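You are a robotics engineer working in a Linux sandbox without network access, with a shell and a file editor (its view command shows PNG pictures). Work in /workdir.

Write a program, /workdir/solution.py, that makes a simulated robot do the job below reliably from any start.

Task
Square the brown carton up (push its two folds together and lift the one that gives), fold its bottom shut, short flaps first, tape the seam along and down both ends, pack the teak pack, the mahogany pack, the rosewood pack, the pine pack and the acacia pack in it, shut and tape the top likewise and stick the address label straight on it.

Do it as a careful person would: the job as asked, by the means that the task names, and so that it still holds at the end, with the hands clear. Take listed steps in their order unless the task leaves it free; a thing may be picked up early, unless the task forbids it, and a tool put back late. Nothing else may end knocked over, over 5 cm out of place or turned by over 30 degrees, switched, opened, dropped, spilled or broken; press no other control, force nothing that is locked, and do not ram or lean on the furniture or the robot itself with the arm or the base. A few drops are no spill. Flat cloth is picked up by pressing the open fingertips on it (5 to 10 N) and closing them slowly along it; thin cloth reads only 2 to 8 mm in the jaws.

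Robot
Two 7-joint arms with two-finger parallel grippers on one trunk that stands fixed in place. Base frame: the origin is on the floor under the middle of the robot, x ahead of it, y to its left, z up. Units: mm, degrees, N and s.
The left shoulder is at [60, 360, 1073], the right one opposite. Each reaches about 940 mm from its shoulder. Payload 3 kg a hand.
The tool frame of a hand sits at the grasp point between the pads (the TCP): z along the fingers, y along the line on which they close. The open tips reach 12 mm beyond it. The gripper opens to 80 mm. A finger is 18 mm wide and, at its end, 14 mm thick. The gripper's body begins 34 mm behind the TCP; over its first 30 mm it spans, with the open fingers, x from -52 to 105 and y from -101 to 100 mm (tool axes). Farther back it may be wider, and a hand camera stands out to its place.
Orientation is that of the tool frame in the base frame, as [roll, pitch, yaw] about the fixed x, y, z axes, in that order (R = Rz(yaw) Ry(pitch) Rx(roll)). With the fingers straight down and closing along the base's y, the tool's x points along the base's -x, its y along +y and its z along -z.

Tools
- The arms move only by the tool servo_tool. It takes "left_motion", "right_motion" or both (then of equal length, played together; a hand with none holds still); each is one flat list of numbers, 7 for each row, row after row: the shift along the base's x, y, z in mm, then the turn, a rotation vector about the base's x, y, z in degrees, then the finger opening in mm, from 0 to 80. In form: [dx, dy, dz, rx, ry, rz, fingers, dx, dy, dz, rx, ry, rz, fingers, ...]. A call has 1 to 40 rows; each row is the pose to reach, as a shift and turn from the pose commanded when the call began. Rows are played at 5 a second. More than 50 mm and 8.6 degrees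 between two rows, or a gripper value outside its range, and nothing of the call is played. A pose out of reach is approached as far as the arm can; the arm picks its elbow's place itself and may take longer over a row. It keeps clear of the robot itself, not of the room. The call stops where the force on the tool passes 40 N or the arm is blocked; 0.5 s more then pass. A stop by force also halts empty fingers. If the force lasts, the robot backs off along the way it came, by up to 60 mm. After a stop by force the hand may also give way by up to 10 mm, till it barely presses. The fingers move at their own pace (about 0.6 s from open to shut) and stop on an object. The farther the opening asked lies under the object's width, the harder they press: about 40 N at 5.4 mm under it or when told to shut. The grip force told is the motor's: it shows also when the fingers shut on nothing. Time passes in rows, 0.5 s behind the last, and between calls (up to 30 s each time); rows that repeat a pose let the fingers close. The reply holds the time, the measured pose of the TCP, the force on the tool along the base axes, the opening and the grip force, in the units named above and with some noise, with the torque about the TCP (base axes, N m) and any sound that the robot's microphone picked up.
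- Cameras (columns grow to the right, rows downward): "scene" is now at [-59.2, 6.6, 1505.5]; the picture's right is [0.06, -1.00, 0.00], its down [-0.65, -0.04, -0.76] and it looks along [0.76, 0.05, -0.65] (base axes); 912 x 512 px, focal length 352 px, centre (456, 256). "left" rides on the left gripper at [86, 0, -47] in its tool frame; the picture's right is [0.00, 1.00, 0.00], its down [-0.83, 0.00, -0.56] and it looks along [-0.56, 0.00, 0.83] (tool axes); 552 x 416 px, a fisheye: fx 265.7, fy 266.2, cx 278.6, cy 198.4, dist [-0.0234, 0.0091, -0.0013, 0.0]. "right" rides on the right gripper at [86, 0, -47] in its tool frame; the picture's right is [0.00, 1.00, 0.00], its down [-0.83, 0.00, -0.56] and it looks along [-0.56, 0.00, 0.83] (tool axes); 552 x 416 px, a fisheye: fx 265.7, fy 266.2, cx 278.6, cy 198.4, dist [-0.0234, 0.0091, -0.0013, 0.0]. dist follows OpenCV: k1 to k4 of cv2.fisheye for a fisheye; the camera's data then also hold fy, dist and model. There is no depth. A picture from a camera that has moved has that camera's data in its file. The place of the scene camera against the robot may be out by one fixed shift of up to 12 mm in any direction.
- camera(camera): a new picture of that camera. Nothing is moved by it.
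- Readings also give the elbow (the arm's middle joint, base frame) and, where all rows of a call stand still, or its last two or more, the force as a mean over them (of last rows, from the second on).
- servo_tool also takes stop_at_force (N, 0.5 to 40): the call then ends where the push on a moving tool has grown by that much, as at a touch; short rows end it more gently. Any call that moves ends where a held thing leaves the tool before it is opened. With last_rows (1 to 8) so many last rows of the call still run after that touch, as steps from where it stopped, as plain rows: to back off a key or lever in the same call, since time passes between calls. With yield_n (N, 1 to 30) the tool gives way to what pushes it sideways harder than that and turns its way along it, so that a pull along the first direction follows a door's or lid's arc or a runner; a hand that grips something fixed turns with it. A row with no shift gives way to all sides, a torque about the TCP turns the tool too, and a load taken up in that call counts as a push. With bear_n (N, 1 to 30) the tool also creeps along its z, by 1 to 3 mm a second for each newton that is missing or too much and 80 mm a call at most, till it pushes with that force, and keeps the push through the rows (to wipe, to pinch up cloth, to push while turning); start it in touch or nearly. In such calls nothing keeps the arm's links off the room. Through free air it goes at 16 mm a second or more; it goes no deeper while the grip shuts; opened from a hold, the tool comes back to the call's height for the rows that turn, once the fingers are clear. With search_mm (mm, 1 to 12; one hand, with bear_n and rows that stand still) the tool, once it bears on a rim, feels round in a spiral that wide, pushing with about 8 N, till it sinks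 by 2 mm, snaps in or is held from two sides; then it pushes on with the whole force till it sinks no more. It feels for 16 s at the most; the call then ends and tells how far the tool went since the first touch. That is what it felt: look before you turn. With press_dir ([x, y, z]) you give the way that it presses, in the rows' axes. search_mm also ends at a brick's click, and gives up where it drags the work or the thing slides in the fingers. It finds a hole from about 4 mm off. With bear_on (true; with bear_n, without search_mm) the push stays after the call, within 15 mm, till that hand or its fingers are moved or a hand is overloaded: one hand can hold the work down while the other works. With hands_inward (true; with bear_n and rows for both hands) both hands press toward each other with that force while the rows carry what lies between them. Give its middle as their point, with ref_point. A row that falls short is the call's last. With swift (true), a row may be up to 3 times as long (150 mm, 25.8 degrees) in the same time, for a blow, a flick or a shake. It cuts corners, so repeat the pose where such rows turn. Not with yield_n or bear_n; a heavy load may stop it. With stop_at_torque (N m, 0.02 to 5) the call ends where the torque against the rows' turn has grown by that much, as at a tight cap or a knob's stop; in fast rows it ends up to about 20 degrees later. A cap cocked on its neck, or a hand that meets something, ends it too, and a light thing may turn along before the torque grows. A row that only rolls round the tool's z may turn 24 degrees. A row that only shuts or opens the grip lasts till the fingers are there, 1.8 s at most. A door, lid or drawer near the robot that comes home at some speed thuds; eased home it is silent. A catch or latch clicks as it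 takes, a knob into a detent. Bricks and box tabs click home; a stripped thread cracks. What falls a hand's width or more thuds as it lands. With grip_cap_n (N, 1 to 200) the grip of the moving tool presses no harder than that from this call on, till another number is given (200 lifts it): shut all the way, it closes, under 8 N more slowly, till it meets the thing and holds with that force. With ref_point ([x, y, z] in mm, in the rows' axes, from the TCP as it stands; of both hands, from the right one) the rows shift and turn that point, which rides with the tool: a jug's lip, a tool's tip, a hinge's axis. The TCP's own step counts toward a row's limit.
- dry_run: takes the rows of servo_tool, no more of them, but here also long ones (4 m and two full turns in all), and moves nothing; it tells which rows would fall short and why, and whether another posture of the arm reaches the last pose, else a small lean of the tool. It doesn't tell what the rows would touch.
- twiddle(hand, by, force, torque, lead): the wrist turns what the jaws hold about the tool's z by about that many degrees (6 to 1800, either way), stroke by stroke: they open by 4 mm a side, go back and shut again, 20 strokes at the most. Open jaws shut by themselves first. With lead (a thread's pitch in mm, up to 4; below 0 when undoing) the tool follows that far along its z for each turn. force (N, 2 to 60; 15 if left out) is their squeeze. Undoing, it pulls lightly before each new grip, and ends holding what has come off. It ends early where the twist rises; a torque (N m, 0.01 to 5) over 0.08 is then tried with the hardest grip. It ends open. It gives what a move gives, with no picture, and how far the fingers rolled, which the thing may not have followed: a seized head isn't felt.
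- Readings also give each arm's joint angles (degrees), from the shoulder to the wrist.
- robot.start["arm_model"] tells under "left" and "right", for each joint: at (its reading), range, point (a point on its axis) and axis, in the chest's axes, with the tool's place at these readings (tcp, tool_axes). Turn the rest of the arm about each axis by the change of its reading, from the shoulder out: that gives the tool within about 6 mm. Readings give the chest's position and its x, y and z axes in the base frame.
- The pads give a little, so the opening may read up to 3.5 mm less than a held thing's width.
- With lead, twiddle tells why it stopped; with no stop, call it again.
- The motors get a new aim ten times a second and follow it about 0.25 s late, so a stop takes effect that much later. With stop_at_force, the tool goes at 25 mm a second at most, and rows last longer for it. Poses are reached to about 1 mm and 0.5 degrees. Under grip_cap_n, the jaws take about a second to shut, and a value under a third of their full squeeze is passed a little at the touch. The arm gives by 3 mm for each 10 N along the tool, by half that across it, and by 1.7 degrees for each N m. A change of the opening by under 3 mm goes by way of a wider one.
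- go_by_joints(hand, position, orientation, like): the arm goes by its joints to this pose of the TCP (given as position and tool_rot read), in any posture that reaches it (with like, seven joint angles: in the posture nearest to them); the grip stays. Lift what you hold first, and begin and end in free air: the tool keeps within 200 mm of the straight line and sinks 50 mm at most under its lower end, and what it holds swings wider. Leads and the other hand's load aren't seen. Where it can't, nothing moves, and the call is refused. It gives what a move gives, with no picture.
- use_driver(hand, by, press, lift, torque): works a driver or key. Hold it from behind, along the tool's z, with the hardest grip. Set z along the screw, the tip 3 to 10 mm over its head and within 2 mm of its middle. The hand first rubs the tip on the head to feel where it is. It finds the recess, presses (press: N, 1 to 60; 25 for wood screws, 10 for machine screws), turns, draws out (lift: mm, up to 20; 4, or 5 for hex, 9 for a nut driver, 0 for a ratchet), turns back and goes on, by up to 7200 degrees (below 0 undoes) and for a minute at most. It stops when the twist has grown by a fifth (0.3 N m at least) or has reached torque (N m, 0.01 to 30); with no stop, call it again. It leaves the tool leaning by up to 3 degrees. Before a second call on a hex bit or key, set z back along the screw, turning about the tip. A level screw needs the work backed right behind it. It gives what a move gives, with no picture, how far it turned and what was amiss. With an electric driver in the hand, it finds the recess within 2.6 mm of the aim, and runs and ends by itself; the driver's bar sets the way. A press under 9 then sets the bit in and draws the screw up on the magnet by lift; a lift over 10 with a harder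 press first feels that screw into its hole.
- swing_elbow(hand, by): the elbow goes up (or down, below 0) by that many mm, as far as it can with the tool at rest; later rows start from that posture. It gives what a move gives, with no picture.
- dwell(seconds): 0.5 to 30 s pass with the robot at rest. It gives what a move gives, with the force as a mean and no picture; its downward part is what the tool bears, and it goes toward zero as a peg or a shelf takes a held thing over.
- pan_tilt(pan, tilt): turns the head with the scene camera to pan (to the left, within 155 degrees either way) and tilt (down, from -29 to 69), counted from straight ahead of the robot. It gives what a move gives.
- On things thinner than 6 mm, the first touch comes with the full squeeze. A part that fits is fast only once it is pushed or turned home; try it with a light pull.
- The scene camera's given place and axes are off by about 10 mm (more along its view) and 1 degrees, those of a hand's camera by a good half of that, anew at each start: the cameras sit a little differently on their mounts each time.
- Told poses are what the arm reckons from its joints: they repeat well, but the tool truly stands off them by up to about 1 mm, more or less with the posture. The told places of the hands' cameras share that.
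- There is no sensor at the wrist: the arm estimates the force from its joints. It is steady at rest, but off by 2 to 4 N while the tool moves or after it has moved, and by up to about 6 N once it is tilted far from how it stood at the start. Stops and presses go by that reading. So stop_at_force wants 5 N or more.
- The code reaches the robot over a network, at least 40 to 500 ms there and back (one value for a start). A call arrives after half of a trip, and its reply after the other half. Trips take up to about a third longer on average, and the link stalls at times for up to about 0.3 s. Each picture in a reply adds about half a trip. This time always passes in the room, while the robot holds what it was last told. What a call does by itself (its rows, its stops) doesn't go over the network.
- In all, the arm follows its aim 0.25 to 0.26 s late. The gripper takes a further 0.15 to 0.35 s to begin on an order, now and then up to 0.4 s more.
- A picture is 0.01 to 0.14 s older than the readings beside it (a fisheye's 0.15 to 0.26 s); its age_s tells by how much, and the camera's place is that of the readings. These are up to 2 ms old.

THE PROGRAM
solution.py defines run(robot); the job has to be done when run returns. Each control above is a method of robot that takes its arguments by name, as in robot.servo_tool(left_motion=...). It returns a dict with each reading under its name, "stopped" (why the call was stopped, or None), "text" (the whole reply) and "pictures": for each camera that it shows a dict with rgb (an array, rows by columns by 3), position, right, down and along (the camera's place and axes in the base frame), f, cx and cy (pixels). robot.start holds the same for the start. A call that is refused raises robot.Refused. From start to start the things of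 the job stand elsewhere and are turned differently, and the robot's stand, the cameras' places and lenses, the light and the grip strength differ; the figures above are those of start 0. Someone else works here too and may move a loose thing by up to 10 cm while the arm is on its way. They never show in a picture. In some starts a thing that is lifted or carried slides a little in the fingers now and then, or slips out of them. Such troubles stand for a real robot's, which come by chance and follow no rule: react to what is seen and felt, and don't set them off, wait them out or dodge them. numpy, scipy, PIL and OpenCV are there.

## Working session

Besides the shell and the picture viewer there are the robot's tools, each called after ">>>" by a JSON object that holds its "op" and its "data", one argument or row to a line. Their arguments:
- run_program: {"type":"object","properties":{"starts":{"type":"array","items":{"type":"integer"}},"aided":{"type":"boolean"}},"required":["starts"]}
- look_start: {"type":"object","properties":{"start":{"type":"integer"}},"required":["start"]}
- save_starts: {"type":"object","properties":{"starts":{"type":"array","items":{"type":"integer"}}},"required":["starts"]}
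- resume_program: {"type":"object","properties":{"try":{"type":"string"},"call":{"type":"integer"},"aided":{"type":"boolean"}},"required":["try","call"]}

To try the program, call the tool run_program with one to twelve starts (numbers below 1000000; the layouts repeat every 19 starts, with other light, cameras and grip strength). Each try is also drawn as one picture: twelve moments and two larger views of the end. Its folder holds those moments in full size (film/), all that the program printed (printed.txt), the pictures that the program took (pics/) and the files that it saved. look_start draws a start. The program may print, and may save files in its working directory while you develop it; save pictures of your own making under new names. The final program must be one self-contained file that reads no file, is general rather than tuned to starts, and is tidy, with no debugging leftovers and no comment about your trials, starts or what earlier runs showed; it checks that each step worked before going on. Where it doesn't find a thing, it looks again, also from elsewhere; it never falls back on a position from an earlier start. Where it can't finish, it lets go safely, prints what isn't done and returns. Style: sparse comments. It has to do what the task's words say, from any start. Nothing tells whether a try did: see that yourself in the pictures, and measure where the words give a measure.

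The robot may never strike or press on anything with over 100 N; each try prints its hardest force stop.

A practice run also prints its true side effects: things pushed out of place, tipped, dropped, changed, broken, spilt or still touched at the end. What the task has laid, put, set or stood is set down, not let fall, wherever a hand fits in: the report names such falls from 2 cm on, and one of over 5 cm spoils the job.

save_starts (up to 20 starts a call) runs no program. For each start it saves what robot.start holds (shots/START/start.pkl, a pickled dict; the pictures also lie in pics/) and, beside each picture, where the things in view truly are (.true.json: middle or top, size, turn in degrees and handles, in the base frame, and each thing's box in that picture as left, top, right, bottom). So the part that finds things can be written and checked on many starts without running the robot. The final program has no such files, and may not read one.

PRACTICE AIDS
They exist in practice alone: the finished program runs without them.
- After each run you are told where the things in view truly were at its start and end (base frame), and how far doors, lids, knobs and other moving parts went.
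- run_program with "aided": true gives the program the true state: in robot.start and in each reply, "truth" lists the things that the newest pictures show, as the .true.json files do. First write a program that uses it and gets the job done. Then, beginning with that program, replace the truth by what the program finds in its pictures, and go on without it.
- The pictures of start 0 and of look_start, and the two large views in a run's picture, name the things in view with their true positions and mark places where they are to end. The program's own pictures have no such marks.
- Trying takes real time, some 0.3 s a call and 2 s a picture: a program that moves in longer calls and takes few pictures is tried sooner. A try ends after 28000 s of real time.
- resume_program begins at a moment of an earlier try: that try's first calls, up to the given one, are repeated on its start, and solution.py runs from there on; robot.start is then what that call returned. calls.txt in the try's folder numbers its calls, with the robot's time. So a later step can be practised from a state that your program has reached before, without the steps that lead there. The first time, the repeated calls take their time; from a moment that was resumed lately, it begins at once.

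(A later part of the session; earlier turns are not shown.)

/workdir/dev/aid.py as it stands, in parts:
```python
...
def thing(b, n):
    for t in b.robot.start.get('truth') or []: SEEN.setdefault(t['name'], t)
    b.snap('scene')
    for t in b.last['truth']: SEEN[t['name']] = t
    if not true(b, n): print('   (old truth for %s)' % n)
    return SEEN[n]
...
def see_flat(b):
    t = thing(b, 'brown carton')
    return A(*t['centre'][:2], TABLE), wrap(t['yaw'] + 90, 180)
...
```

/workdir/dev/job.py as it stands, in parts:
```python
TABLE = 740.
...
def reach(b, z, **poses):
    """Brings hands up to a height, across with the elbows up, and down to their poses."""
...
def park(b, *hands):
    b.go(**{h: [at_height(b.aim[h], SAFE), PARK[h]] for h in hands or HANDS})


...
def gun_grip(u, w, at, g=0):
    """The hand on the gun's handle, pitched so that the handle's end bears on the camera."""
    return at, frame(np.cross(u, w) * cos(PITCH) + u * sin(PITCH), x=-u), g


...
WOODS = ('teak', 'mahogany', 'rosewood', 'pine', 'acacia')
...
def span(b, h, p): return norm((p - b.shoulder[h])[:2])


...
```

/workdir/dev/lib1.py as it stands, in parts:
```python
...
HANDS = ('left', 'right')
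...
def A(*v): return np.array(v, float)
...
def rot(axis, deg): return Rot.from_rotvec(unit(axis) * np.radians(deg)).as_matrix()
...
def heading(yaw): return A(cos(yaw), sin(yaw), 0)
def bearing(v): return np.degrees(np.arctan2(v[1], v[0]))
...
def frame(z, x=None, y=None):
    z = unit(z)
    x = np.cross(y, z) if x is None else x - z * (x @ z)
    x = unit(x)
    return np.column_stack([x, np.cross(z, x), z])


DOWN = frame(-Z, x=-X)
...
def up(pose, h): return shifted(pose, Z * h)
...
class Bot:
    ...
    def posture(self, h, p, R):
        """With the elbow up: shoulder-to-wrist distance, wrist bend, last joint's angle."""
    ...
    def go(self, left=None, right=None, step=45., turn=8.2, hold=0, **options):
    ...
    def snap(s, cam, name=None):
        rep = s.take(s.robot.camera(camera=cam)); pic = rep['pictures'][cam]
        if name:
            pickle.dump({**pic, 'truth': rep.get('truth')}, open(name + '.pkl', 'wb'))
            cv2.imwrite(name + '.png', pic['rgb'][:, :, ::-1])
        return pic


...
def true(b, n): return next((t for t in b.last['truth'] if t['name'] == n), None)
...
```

View /workdir/pics/m.png

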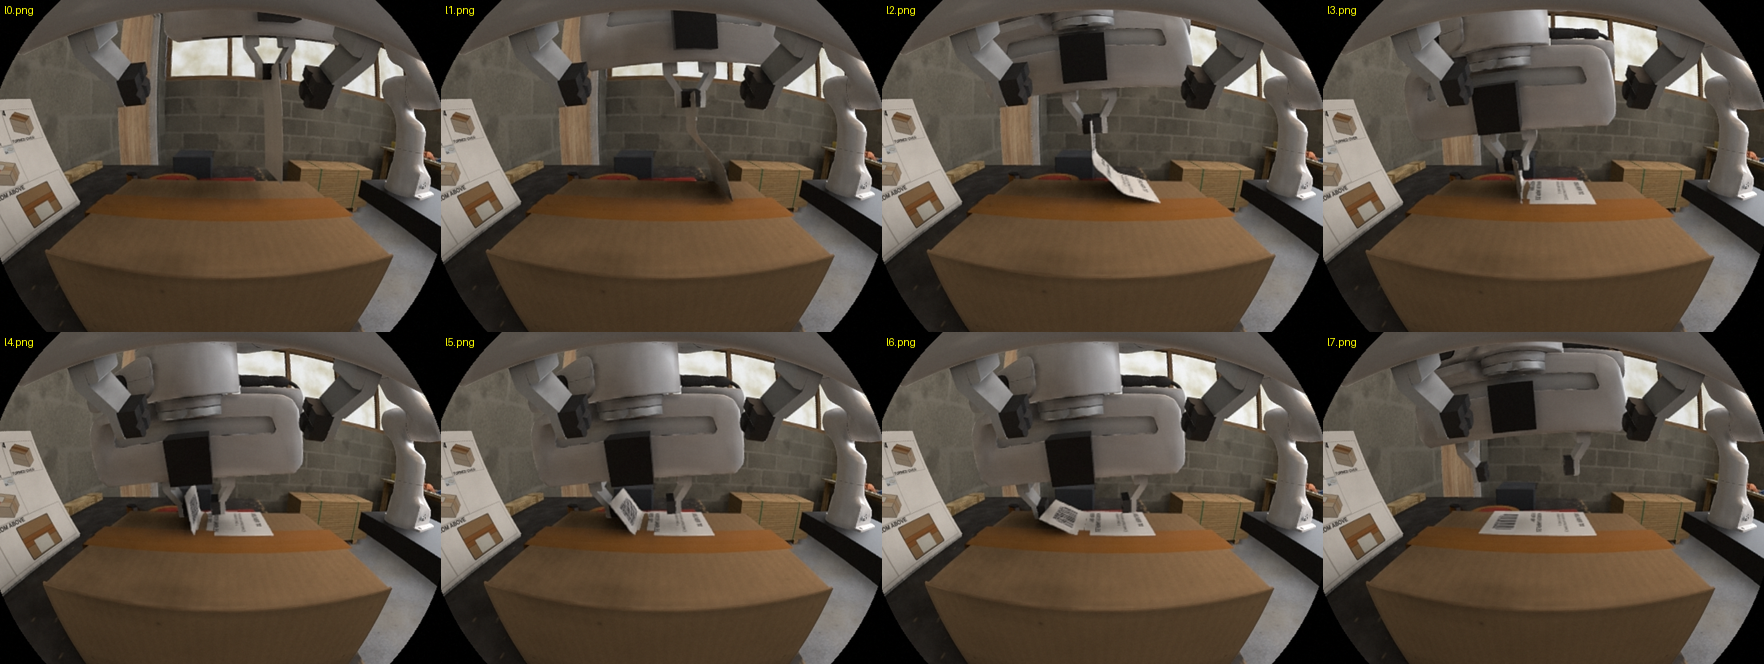

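View /workdir/runs/056_start6/film.png

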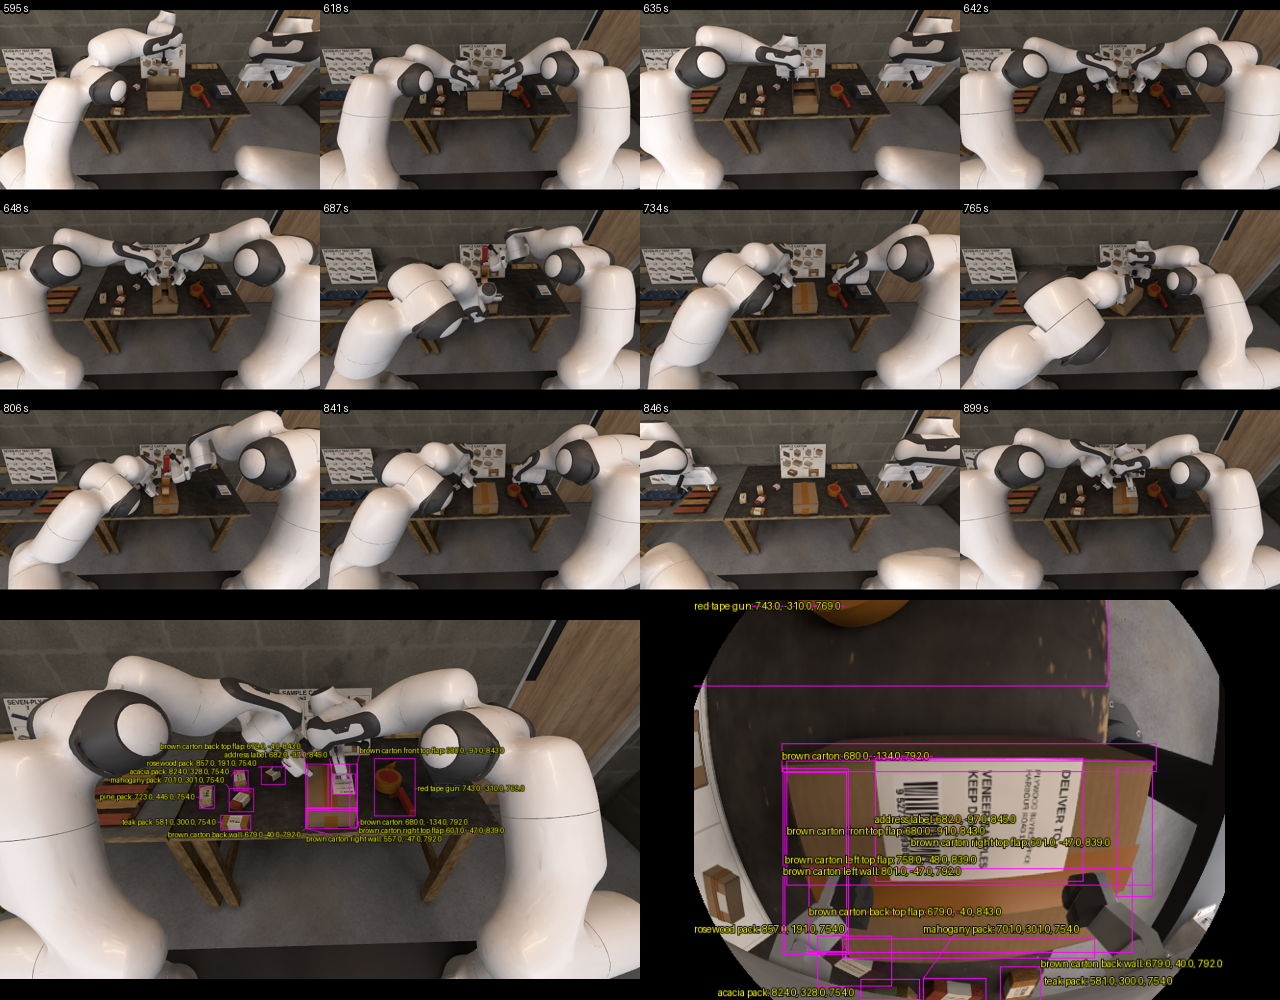

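View /workdir/pics/m2.png

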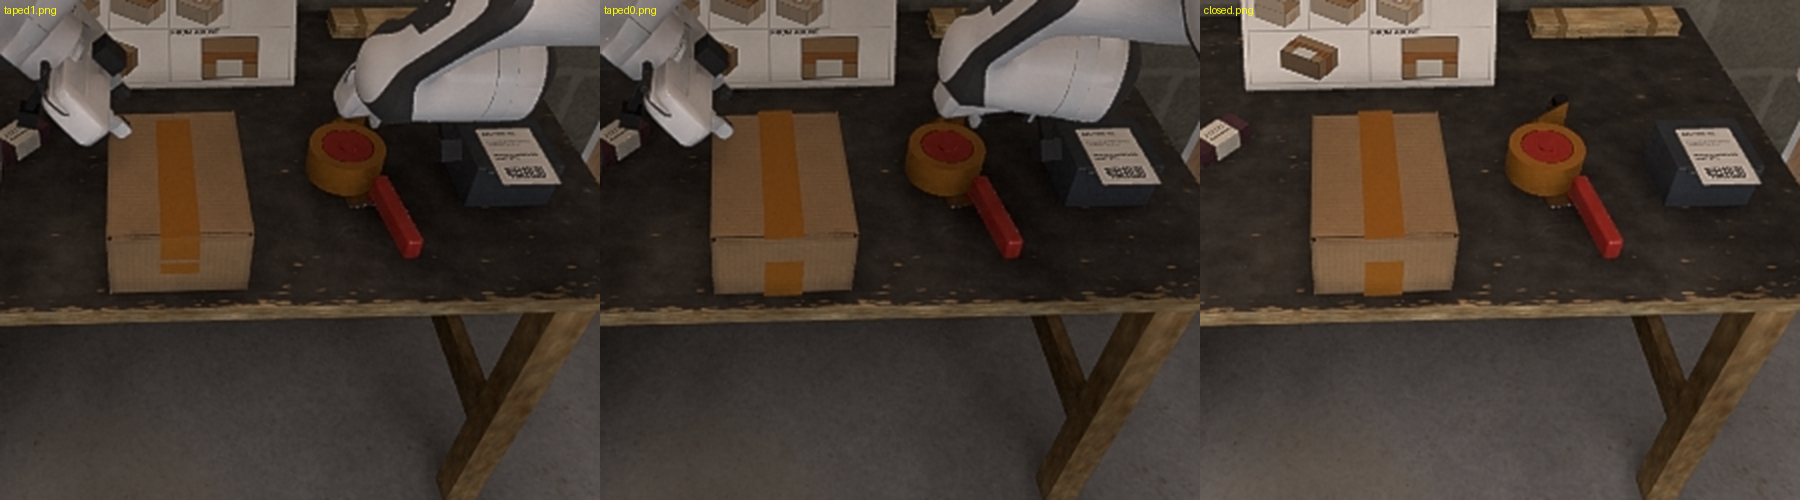

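```bash
cd /workdir; grep -n "heard" runs/056_start6/printed.txt | cut -c1-30,120-260; grep -n "heard" runs/043_start6/printed.txt | cut -c1-30,120-260; sed -n 60,132p dev/lib0.py
```

```text
31:touch t=689.5 [ 763.5  -47. 11 84 76 63 53] ['heard: rip']
32:half t=692.9 [ 664.5  -47.72  14 108  83  60  43] ['heard: rip, rip, rip']
37:edge t=704.6 [ 560.2  -47.6  16 129  91  60  36] ['heard: rip, rip']
40:down t=713.0 [364.6 -48.  8  31  15 155 129  87 -98] ['heard: rip']
43:cut -40 t=718.7 [456.8 -47.  4   4  20 148 116  60 -17] ['heard: snap']
65:touch t=808.8 [ 642.2  -49.1  18  -6 113  88  66  42] ['heard: rip']
66:edge t=811.8 [ 558.7  -49.2  -4 129  92  63  36] ['heard: rip, rip']
69:down t=820.2 [363.3 -49.9 8  30  -1 156 134  95 -93] ['heard: snap, rip, snap, rip']
72:cut -40 t=825.6 [455.4 -49.24   4   0 149 117  61 -16] ['heard: snap']
8:touch t=173.3 [ 762.   -47.6 32 -8 82 82 72 60] ['heard: rip']
9:half t=176.7 [ 662.9  -48.1 15  -7 107  84  67  52] ['heard: rip, rip, rip']
14:edge t=187.3 [ 559.3  -47.82  -1  -4 127  86  62  48] ['heard: rip, rip']
16:wall t=192.5 [362.  -48.2 9  -2   2 167 136  79 -79] ['heard: rip']
17:down t=195.7 [361.9 -46.7 96   9   2 164 136  84 -85] ['heard: rip']
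24:away t=206.1 [ 448.7  -47.825 -24   1 146  95  51  30] ['heard: snap']
45:touch t=288.0 [ 640.8  -50.  12  -7 111  84  67  51] ['heard: rip']
46:edge t=291.0 [ 556.4  -52.2 22  -1  -5 127  85  64  49] ['heard: rip, rip']
48:wall t=296.2 [362.  -56.4 9 -2   3 167 134  79 -78] ['heard: rip']
49:down t=299.4 [362.4 -55.7 9   9   2 164 133  84 -85] ['heard: rip, rip']
56:away t=309.7 [ 447.7  -55.  25 -24   0 147  93  53  30] ['heard: snap']
        sl = Slerp([0, 1], Rot.from_matrix([a[1], b[1]]))
        return [(a[0] + (b[0] - a[0]) * t, sl(t).as_matrix(), b[2]) for t in np.arange(1, n + 1) / n]
    def go(s, left=None, right=None, step=40., turn=8., hold=0, **kw):
        way = {h: (w if isinstance(w, list) else [w]) for h, w in (('left', left), ('right', right)) if w is not None}
        cur = {h: (s.p[h], s.R[h], s.g[h]) for h in way}; paths = {h: [] for h in way}
        for k in range(max(len(w) for w in way.values())):
            nxt = {}
            for h, w in way.items():
                t = tuple(w[min(k, len(w) - 1)]) + (None, None)
                nxt[h] = tuple(c if v is None else v for v, c in zip(t[:3], cur[h]))
            n = max(max(1, int(np.ceil(max(np.linalg.norm(nxt[h][0] - cur[h][0]) / step, angle(cur[h][1], nxt[h][1]) / turn) - 1e-6))) for h in way)
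            for h in way: paths[h] += s.seg(cur[h], nxt[h], n)
            cur = nxt
        for h in way: paths[h] += [paths[h][-1]] * hold
        return s.play(paths, **kw)
    def mv(s, h, p=None, R=None, g=None, **kw):
        return s.go(**{h: (p, R, g)}, **kw)
    def show(s, tag='', hands='lr', q=False):
        print(tag, 't=%.1f' % s.last['time'])
        for h in ('left', 'right'):
            if h[0] in hands: print('   ', h[0], s.pos(h), 'err', s.pos(h) - s.p[h], '%.1f' % angle(s.ori(h), s.R[h]), 'F', s.force(h), 'gap', s.gap(h), s.last[h + '_grip_force'], s.joints(h).round().astype(int) if q else '')
        t = [l for l in s.last['text'].split('\n') if ':' not in l or l.split(':')[0] not in s.last or 'sound' in l]
        if t: print('    ', t)
    def snap(s, cam, name=None):
        rep = s.take(s.r.camera(camera=cam)); pic = rep['pictures'][cam]
        if name:
            pickle.dump({**pic, 'truth': rep.get('truth')}, open(name + '.pkl', 'wb'))
            cv2.imwrite(name + '.png', pic['rgb'][:, :, ::-1])
        return pic
    def look(s, h, eye, at, up=Z):
        along = unit(at - eye); right = unit(np.cross(along, up)); down = np.cross(along, right)
        C = np.column_stack([right, down, along])
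        Ct = np.column_stack([A(0, 1, 0), A(-.8269, 0, -.5623), A(-.5623, 0, .8269)])
        R = C @ Ct.T
        return eye - R @ A(86, 0, -47), R

class Cam:
    def __init__(s, pic):
        s.rgb = pic['rgb']; s.o = np.array(pic['position'], float)
        s.R = np.column_stack([pic['right'], pic['down'], pic['along']])
        s.f = A(pic['f'], pic.get('fy', pic['f'])); s.c = A(pic['cx'], pic['cy'])
        s.k = np.array(pic['dist']) if pic.get('model') == 'fisheye' else None
    def bend(s, t):
        return t * (1 + sum(k * t ** (2 * i + 2) for i, k in enumerate(s.k)))
    def px(s, P):
        q = (np.asarray(P, float) - s.o) @ s.R
        if s.k is None: return q[..., :2] / np.maximum(q[..., 2:], 1e-6) * s.f + s.c
        r = np.linalg.norm(q[..., :2], axis=-1, keepdims=True) + 1e-9
        return q[..., :2] / r * s.bend(np.arctan2(r, q[..., 2:])) * s.f + s.c
    def ray(s, uv):
        m = (np.asarray(uv, float) - s.c) / s.f
        r = np.linalg.norm(m, axis=-1, keepdims=True) + 1e-9
        if s.k is None: t = np.arctan(r)
        else:
            t = r.copy()
            for _ in range(8): t += r - s.bend(t)
        return np.concatenate([m / r * np.sin(t), np.cos(t)], -1) @ s.R.T
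    def on(s, uv, p, n=Z):
        d = s.ray(uv); return s.o + d * (((p - s.o) @ n) / (d @ n))[..., None]
    def flat(s, o, u, v, ur, vr, res=1.):
        a, b = np.meshgrid(np.arange(ur[0], ur[1], res), np.arange(vr[0], vr[1], res))
        m = s.px(o + a[..., None] * u + b[..., None] * v).astype(np.float32)
        return cv2.remap(s.rgb, m[..., 0], m[..., 1], cv2.INTER_LINEAR)

def tell(rep):
    out = []
    for t in rep.get('truth') or []:
        n = t['name'].replace('brown carton', 'C')
        if 'now' in t: out.append('%s %.0f' % (n[2:].replace(' flap', '').replace('bottom', 'B').replace('top', 'T'), t['now']))
        elif n == 'C': out.append('C %s yaw %s tilt %s' % (t['centre'], t['yaw'], t['tilt']))
        elif n == 'C inside': out.append('in %s %s' % (t['top'], t['yaw']))
        elif 'gun' in n: out.append('gun %s %s %s' % (t['centre'], t['yaw'], t['tilt']))
    print('    T:', '; '.join(sorted(out)))
```

```bash
cd /workdir; for r in 056 043; do grep -E "^(touch|half|edge|round|wall|down|cut|side)" runs/${r}_start6/printed.txt | sed -E 's/T \[[^]]*\] //' | cut -c1-125; grep -A1 -E "^(down t=.*gap)" runs/${r}_start6/printed.txt | grep "T:" | cut -c1-60; echo; done
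```

```text
touch t=689.5 [ 763.5  -47.6 1039.2] err [0.1 0.4 4.2] 0.3 F [2.7 0.1 3.5] gap 22.0 21.1 [ 4 38 11 84 76 63 53] ['heard: rip'
half t=692.9 [ 664.5  -47.7 1039.3] err [1.1 0.3 4.3] 0.8 F [5.7 0.9 3.1] gap 22.0 21.0 [  2  22  14 108  83  60  43] ['heard
side t=701.0
edge t=704.6 [ 560.2  -47.6 1039.1] err [0.  0.4 4.1] 0.5 F [5.  0.3 3.7] gap 22.0 20.9 [  2   7  16 129  91  60  36] ['heard
round t=708.2 [360.7 -47.7 867.9] err [-0.1  0.3 -0.6] 0.7 F [ 1.9  1.1 -5.3] gap 22.0 21.1 [  7  21  17 160 132  85 -94] []
wall t=709.8 [364.4 -47.8 867.9] err [-1.4  0.2 -0.6] 1.0 F [-2.7 -0.1 -5.6] gap 22.0 21.2 [  6  21  17 160 132  85 -93] []
down t=713.0 [364.6 -48.  826.3] err [-1.1 -0.  -0.2] 0.9 F [-0.1  0.9 -4.5] gap 22.0 21.1 [  7  31  15 155 129  87 -98] ['he
cut -42 t=717.1 [448.6 -47.9 944.3] err [ 0.1  0.1 -0.3] 0.2 F [-1.3  1.  -6.9] gap 22.0 21.0 [  4   4  20 150 118  60 -21] [
cut -40 t=718.7 [456.8 -47.5 948. ] err [-1.2  0.5  0.2] 0.8 F [-2.9  1.  -4.7] gap 22.2 20.4 [  4   4  20 148 116  60 -17] [
touch t=808.8 [ 642.2  -49.2 1038.7] err [0.8 0.8 3.7] 0.3 F [ 1.5 -0.9  3.4] gap 22.0 21.2 [ 21  18  -6 113  88  66  42] ['h
edge t=811.8 [ 558.7  -49.2 1038.5] err [0.5 0.8 3.5] 0.5 F [3.9 0.2 3.8] gap 22.0 20.8 [ 22   7  -4 129  92  63  36] ['heard
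round t=815.4 [358.9 -49.1 868.1] err [ 0.1  0.9 -0.4] 0.6 F [ 2.1 -0.7 -6.7] gap 22.0 21.2 [ 27  20  -1 161 136  91 -90] []
wall t=817.0 [363.  -49.3 868. ] err [-0.8  0.7 -0.5] 0.7 F [-0.5  0.9 -6.3] gap 22.0 20.7 [ 27  20  -1 161 135  90 -90] []
down t=820.2 [363.3 -49.9 825.2] err [-0.4  0.1 -1.3] 0.9 F [-0.8  0.7 -5.7] gap 22.0 21.1 [ 26  30  -1 156 134  95 -93] ['he
cut -42 t=824.2 [446.5 -49.2 943.8] err [ 0.   0.8 -0.8] 0.2 F [ 1.5  0.9 -8.5] gap 22.0 21.3 [ 24   4   0 151 119  62 -21] [
cut -40 t=825.6 [455.4 -49.2 947.6] err [-0.6  0.8 -0.2] 0.8 F [-0.6  1.4 -6.8] gap 22.2 21.2 [ 24   4   0 149 117  61 -16] [
    T: C [679.0, 42.0, 792.0] yaw 0.0 tilt 90; back T 90.2; 
    T: C [678.0, -137.0, 792.0] yaw 180.0 tilt 90; back B 90

touch t=173.3 [ 762.   -47.6 1124.1] err [-0.4 -0.6  4.3] 0.2 F [3.9 1.  2. ] gap 22.0 20.3 [18 32 -8 82 82 72 60] ['heard: r
half t=176.7 [ 662.9  -48.1 1123.8] err [ 0.5 -1.1  4. ] 0.5 F [6.1 0.8 2.5] gap 22.0 21.1 [ 21  15  -7 107  84  67  52] ['he
side t=183.7
edge t=187.3 [ 559.3  -47.8 1123.8] err [ 0.1 -0.8  4. ] 0.5 F [5.6 0.9 4. ] gap 22.0 21.0 [ 22  -1  -4 127  86  62  48] ['he
round t=190.9 [359.7 -48.  953. ] err [-0.1 -1.  -0.3] 0.9 F [ 2.   1.  -5.7] gap 22.0 20.6 [ 27  -2   2 167 137  79 -79] []
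wall t=192.5 [362.  -48.2 952.6] err [-2.8 -1.2 -0.7] 1.0 F [-4.6  1.3 -5.5] gap 22.0 21.4 [ 27  -2   2 167 136  79 -79] ['he
down t=195.7 [361.9 -46.7 911.3] err [-2.9  0.3  0. ] 0.8 F [-4.4  0.7 -3.9] gap 22.0 20.8 [ 26   9   2 164 136  84 -85] ['he
cut -60 t=198.7 [406.1 -48.1 996.7] err [-0.1 -1.1  0.3] 0.4 F [ 1.4  0.6 -7.8] gap 22.8 21.0 [ 26 -10   2 160 126  60 -37] [
cut -50 t=200.3 [ 429.1  -47.4 1018.5] err [ 0.3 -0.4 -0.1] 0.2 F [ 1.   0.5 -6.3] gap 22.8 21.0 [ 26 -11   2 155 120  56 -20
cut -46 t=201.5 [ 438.6  -47.6 1026.3] err [-0.3 -0.6 -0.1] 0.3 F [ 1.6  1.5 -7.1] gap 22.8 21.1 [ 26 -11   1 153 116  55 -14
cut -42 t=202.7 [ 449.2  -47.7 1033.4] err [-0.3 -0.7 -0. ] 0.2 F [ 2.2  0.6 -7. ] gap 22.8 20.9 [ 25 -10   1 151 113  55  -7
cut -38 t=203.9 [ 459.5  -47.4 1039.5] err [ 0.3 -0.4 -0.2] 0.3 F [ 0.1  0.7 -6.5] gap 22.8 21.4 [ 25 -10   0 149 110  55   0
touch t=288.0 [ 640.8  -50.5 1123.8] err [-0.6  0.1  4. ] 0.4 F [4.4 1.3 1.8] gap 22.0 20.9 [ 21  12  -7 111  84  67  51] ['h
edge t=291.0 [ 556.4  -52.2 1121. ] err [-1.8 -0.2  1.2] 0.9 F [ 1.7  1.2 -1.5] gap 22.0 21.2 [ 22  -1  -5 127  85  64  49] [
round t=294.6 [358.4 -56.2 953.3] err [-0.4 -0.7  0. ] 0.7 F [ 2.9  0.6 -5.4] gap 22.0 20.7 [ 24  -2   3 168 134  79 -79] []
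wall t=296.2 [362.  -56.4 953.2] err [-1.8 -1.  -0.1] 1.1 F [-1.9  0.7 -6.1] gap 22.0 21.0 [ 24  -2   3 167 134  79 -78] ['he
down t=299.4 [362.4 -55.7 910.9] err [-1.4 -0.3 -0.4] 0.9 F [-0.4 -0.1 -4.5] gap 22.0 20.8 [ 23   9   2 164 133  84 -85] ['he
cut -60 t=302.4 [405.1 -55.6 996.8] err [-0.2 -0.9  0.4] 0.2 F [ 2.8  2.  -7.5] gap 22.5 21.3 [ 24 -11   3 160 124  62 -36] [
cut -50 t=304.0 [ 427.2  -55.  1019.3] err [-0.7 -0.7  0.7] 0.3 F [ 0.5  1.2 -8.6] gap 22.5 21.2 [ 24 -12   2 156 117  58 -20
cut -46 t=305.2 [ 438.   -54.9 1026.4] err [ 0.1 -0.8  0. ] 0.3 F [ 1.1  1.2 -6.5] gap 22.5 21.0 [ 23 -11   2 154 114  58 -13
cut -42 t=306.4 [ 448.   -54.7 1033.2] err [-0.5 -0.7 -0.2] 0.4 F [ 1.9  1.4 -6.2] gap 22.5 21.4 [ 23 -11   2 152 111  56  -7
cut -38 t=307.7 [ 458.   -54.4 1039.8] err [-0.2 -0.6  0.1] 0.3 F [ 2.5  2.1 -5.7] gap 22.5 21.0 [ 23 -10   1 150 108  57   0
down t=367.1
down t=386.7
    T: C [677.0, 40.0, 876.0] yaw -179.0 tilt 90; back B 90;
    T: C [678.0, -137.0, 876.0] yaw 1.0 tilt 90; back B 90; 
```

```bash
cd /workdir
cat dev/mock.py dev/scan.py dev/kin.py; cat dev/mk.sh
```

```text
# kinematic stand-in for the robot (dev only)
import pickle, numpy as np
from scipy.spatial.transform import Rotation as Rot
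def unit(v): return np.asarray(v,float)/np.linalg.norm(v)
exec(open('/workdir/dev/kin.py').read())
def step(arm,p,R,q,pull=0.,w=np.ones(7)):
    q=q.copy(); mid=(arm.lo+arm.hi)/2; half=(arm.hi-arm.lo)/2
    for i in range(30):
        P,Q,ax,pt=arm.fk(q)
        e=np.r_[(p-P)/1000,Rot.from_matrix(R@Q.T).as_rotvec()*.3]
        if i and np.abs(e).max()<2e-4: break
        J=np.r_[np.cross(ax,P-pt).T/1000,ax.T*.3]
        ww=w.copy()
        for _ in range(3):
            Ji=(J*ww).T@np.linalg.inv((J*ww)@J.T+1e-5*np.eye(6))
            dq=np.degrees(Ji@e)
            if i==0 and pull: dq+=(np.eye(7)-Ji@J)@(-pull*(q-arm.rest))
            dq*=min(1,8/max(np.abs(dq).max(),1e-9))
            hit=((q+dq<arm.lo)|(q+dq>arm.hi))&(ww>0)
            if not hit.any(): break
            ww[hit]=0
        q=np.clip(q+dq,arm.lo,arm.hi)
    return q,np.linalg.norm(e[:3])*1000,np.degrees(np.linalg.norm(e[3:])/.3)
class Mock:
    class Refused(Exception): pass
    def __init__(s,n,pull=0.):
        s.start=pickle.load(open('/workdir/shots/%d/start.pkl'%n,'rb')); s.pull=pull
        s.arm={h:Arm(s.start,h) for h in ('left','right')}
        s.q={h:np.array(s.start[h+'_joint angles'],float) for h in s.arm}
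        for h in s.arm: s.arm[h].rest=np.array([0,0,0,110,0,50,0.])
        s.cmd={h:s.arm[h].fk(s.q[h])[:2] for h in s.arm}; s.g={h:80 for h in s.arm}; s.t=0; s.trace=[]; s.bad=[]
    def reply(s,text=''):
        r={'time':s.t,'stopped':None,'text':text,'pictures':{}}
        for h in s.arm:
            p,R=s.cmd[h]
            r.update({h+'_position':list(p),h+'_tool_rot':list(Rot.from_matrix(R).as_euler('xyz',degrees=True)),h+'_joint angles':list(s.q[h]),h+'_finger_gap':s.g[h],h+'_contact_force':[0,0,0],h+'_torque':[0,0,0],h+'_grip_force':0,h+'_elbow':list(s.arm[h].fk(s.q[h])[3][3])})
        return r
    def servo_tool(s,left_motion=None,right_motion=None,**k):
        M={h:np.reshape(m,(-1,7)) for h,m in (('left',left_motion),('right',right_motion)) if m is not None}
        base=dict(s.cmd)
        for i in range(len(next(iter(M.values())))):
            for h,m in M.items():
                p=base[h][0]+m[i,:3]; R=Rot.from_rotvec(m[i,3:6],degrees=True).as_matrix()@base[h][1]
                s.q[h],ep,er=step(s.arm[h],p,R,s.q[h],s.pull); s.cmd[h]=(p,R); s.g[h]=m[i,6]
                if ep>2 or er>1.5: s.bad.append((round(s.t,1),h,p.round(),round(ep),round(er),s.q[h].round()))
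            s.t+=.2; s.trace.append((s.t,dict(s.q)))
        s.t+=.7
        return s.reply()
    def dwell(s,seconds): s.t+=seconds; return s.reply()
    def swing_elbow(s,hand,by):
        a=s.arm[hand]; q=s.q[hand]; z0=a.fk(q)[3][3][2]
        for i in range(150):
            P,Q,ax,pt=a.fk(q); J=np.r_[np.cross(ax,P-pt).T/1000,ax.T*.3]; N=np.linalg.svd(J)[2][-1]
            g=(np.cross(ax[:3],pt[3]-pt[:3])[:,2]@N[:3])*np.sign(by)
            if abs(g)<4 or abs(pt[3][2]-z0)>=abs(by): break
            q2,ep,er=step(a,*s.cmd[hand],q+N*np.sign(g)*2)
            if ep>1 or (q2<=a.lo+.5).any() or (q2>=a.hi-.5).any(): break
            q=q2
        s.q[hand]=q; s.t+=1.5
        return s.reply()
import sys; sys.path.insert(0,'/workdir/dev')
from mock import Mock
import re
exec(re.sub(r'; assert .*','',open('/workdir/solution.py').read()))
def log(b,name=None): pass
def ft(b,tag): pass
Bot.show=lambda *a: None
def margins(m):
    w={}
    for t,q in m.trace:
        for h in HANDS:
            a=m.arm[h]; d=np.minimum(q[h]-a.lo,a.hi-q[h]); d[3]=min(q[h][3]-30,174-q[h][3])
            if d.min()<w.get(h,(99,))[0]: w[h]=(int(d.min()),'q%d'%(d.argmin()+1))
    return ' '.join('%s%3d%s'%(h[0],*w[h]) for h in w)+('!' if m.bad else ' ')
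class Arm:
    def __init__(s, start, h):
        m = start['arm_model'][h]
        C = np.array(start['chest axes'], float).T; o = np.array(start['chest position'], float)
        s.at = np.array(m['at']); s.lo, s.hi = np.array(m['range']).T
        s.axis = np.array([unit(C @ a) for a in m['axis']]); s.point = o + np.array(m['point']) @ C.T
        s.tcp = o + C @ m['tcp']; s.R0 = Rot.from_matrix(C @ np.array(m['tool_axes']).T).as_matrix()
    def fk(s, q):
        R = np.eye(3); t = np.zeros(3); ax = []; pt = []
        for a, p, Ri in zip(s.axis, s.point, Rot.from_rotvec(s.axis * np.radians(q - s.at)[:, None]).as_matrix()):
            ax.append(R @ a); pt.append(R @ p + t); t = t + R @ (p - Ri @ p); R = R @ Ri
        return R @ s.tcp + t, R @ s.R0, np.array(ax), np.array(pt)
    def ik(s, p, R, q, n=60, margin=3):
        q = np.array(q, float); mid = (s.lo + s.hi) / 2; half = (s.hi - s.lo) / 2
        for i in range(n):
            P, Q, ax, pt = s.fk(q)
            e = np.r_[(p - P) / 300, Rot.from_matrix(R @ Q.T).as_rotvec()]
            if np.abs(e).max() < 1e-3: break
            J = np.r_[np.cross(ax, P - pt).T / 300, ax.T]
            u = (q - mid) / half
            w = np.ones(7)
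            for _ in range(2):
                Jw = J * w
                dq = np.degrees(w * (Jw.T @ np.linalg.solve(Jw @ Jw.T + 1e-3 * np.eye(6), e)))
                w = np.where((np.abs(u) > .8) & (dq * u > 0), np.clip((1 - margin / half - np.abs(u)) * 5, 0, 1), 1)
            q = np.clip(q + dq * min(1, 15 / np.abs(dq).max()), s.lo + margin, s.hi - margin)
        return q, np.linalg.norm(e[:3]) * 300, np.degrees(np.linalg.norm(e[3:]))
#!/bin/bash
cd /workdir/dev; cat lib1.py job.py aid.py $1.py > ../solution.py; python3 -m py_compile ../solution.py
```

```bash
cd /workdir/dev; cat > g2.py <<'EOF'
def eye_pose(eye, yaw, tilt, roll=0):
    R = rot(Z, yaw) @ DOWN @ rot(X, roll) @ rot(Y, tilt)
    return eye - R @ A(86, 0, -47), R, 80
def look_pose(at, k, side=250):
    eye = A(at[0] - 130, at[1] + k * side, 1127)
    return eye_pose(eye, bearing(at - eye), 5)
def run(robot):
    b=Bot(robot)
    park(b); b.snap('scene','s0')
    o,yaw=see_flat(b)
    for i,v in enumerate(((0,25),(0,2),(0,48),(70,28),(0,28,25),(0,28,-25),(-70,28))):
        b.go(*[eye_pose(A(610,o[1]-60+k*290,1070),v[0]*k,*v[1:]) for k in (1,-1)],hold=1)
        for h in HANDS: b.snap(h,'c%s%d'%(h[0],i))
    reach(b,1050,**{h:look_pose(o-Y*85,k,300) for h,k in zip(HANDS,(1,-1))})
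    for h in HANDS: b.snap(h,'f'+h[0])
    park(b)
    t=thing(b,'address label'); L=A(*t['centre']),t['yaw']
    at=A(745,o[1]-370,769)
    reach(b,1050,right=eye_pose(at+A(-100,0,300),0,15)); b.snap('right','g0')
    t=true(b,'red tape gun')
    P=[(A(*t['centre']),t['yaw']) for t in [thing(b,w+' pack') for w in WOODS]]
    P=[p for p in P if span(b,'left',p[0])<780]
    def hover(at,yaw):
        poses = [(A(at[0], at[1], TABLE + 125), frame(-Z, x=heading(yaw + k)), 66) for k in (0, 180)]
        return min(poses, key=lambda p: abs(b.posture('left', *p[:2])[2] + 20))
    if t:
        u,w=heading(t['yaw']),heading(t['yaw']-90)
        reach(b,960,right=up(gun_grip(u,w,A(*t['centre'])-u*38+w*17,50),110),left=hover(*P[0])); b.snap('right','g1'); b.snap('left','p0')
    e=L[0]-heading(L[1]+90)*90+Z*170
    reach(b,960,right=eye_pose(e,L[1]+90,5),left=hover(*P[-1])); b.snap('right','l0'); b.snap('left','p1')
EOF
./mk.sh g2
```

```text
(no output)
```

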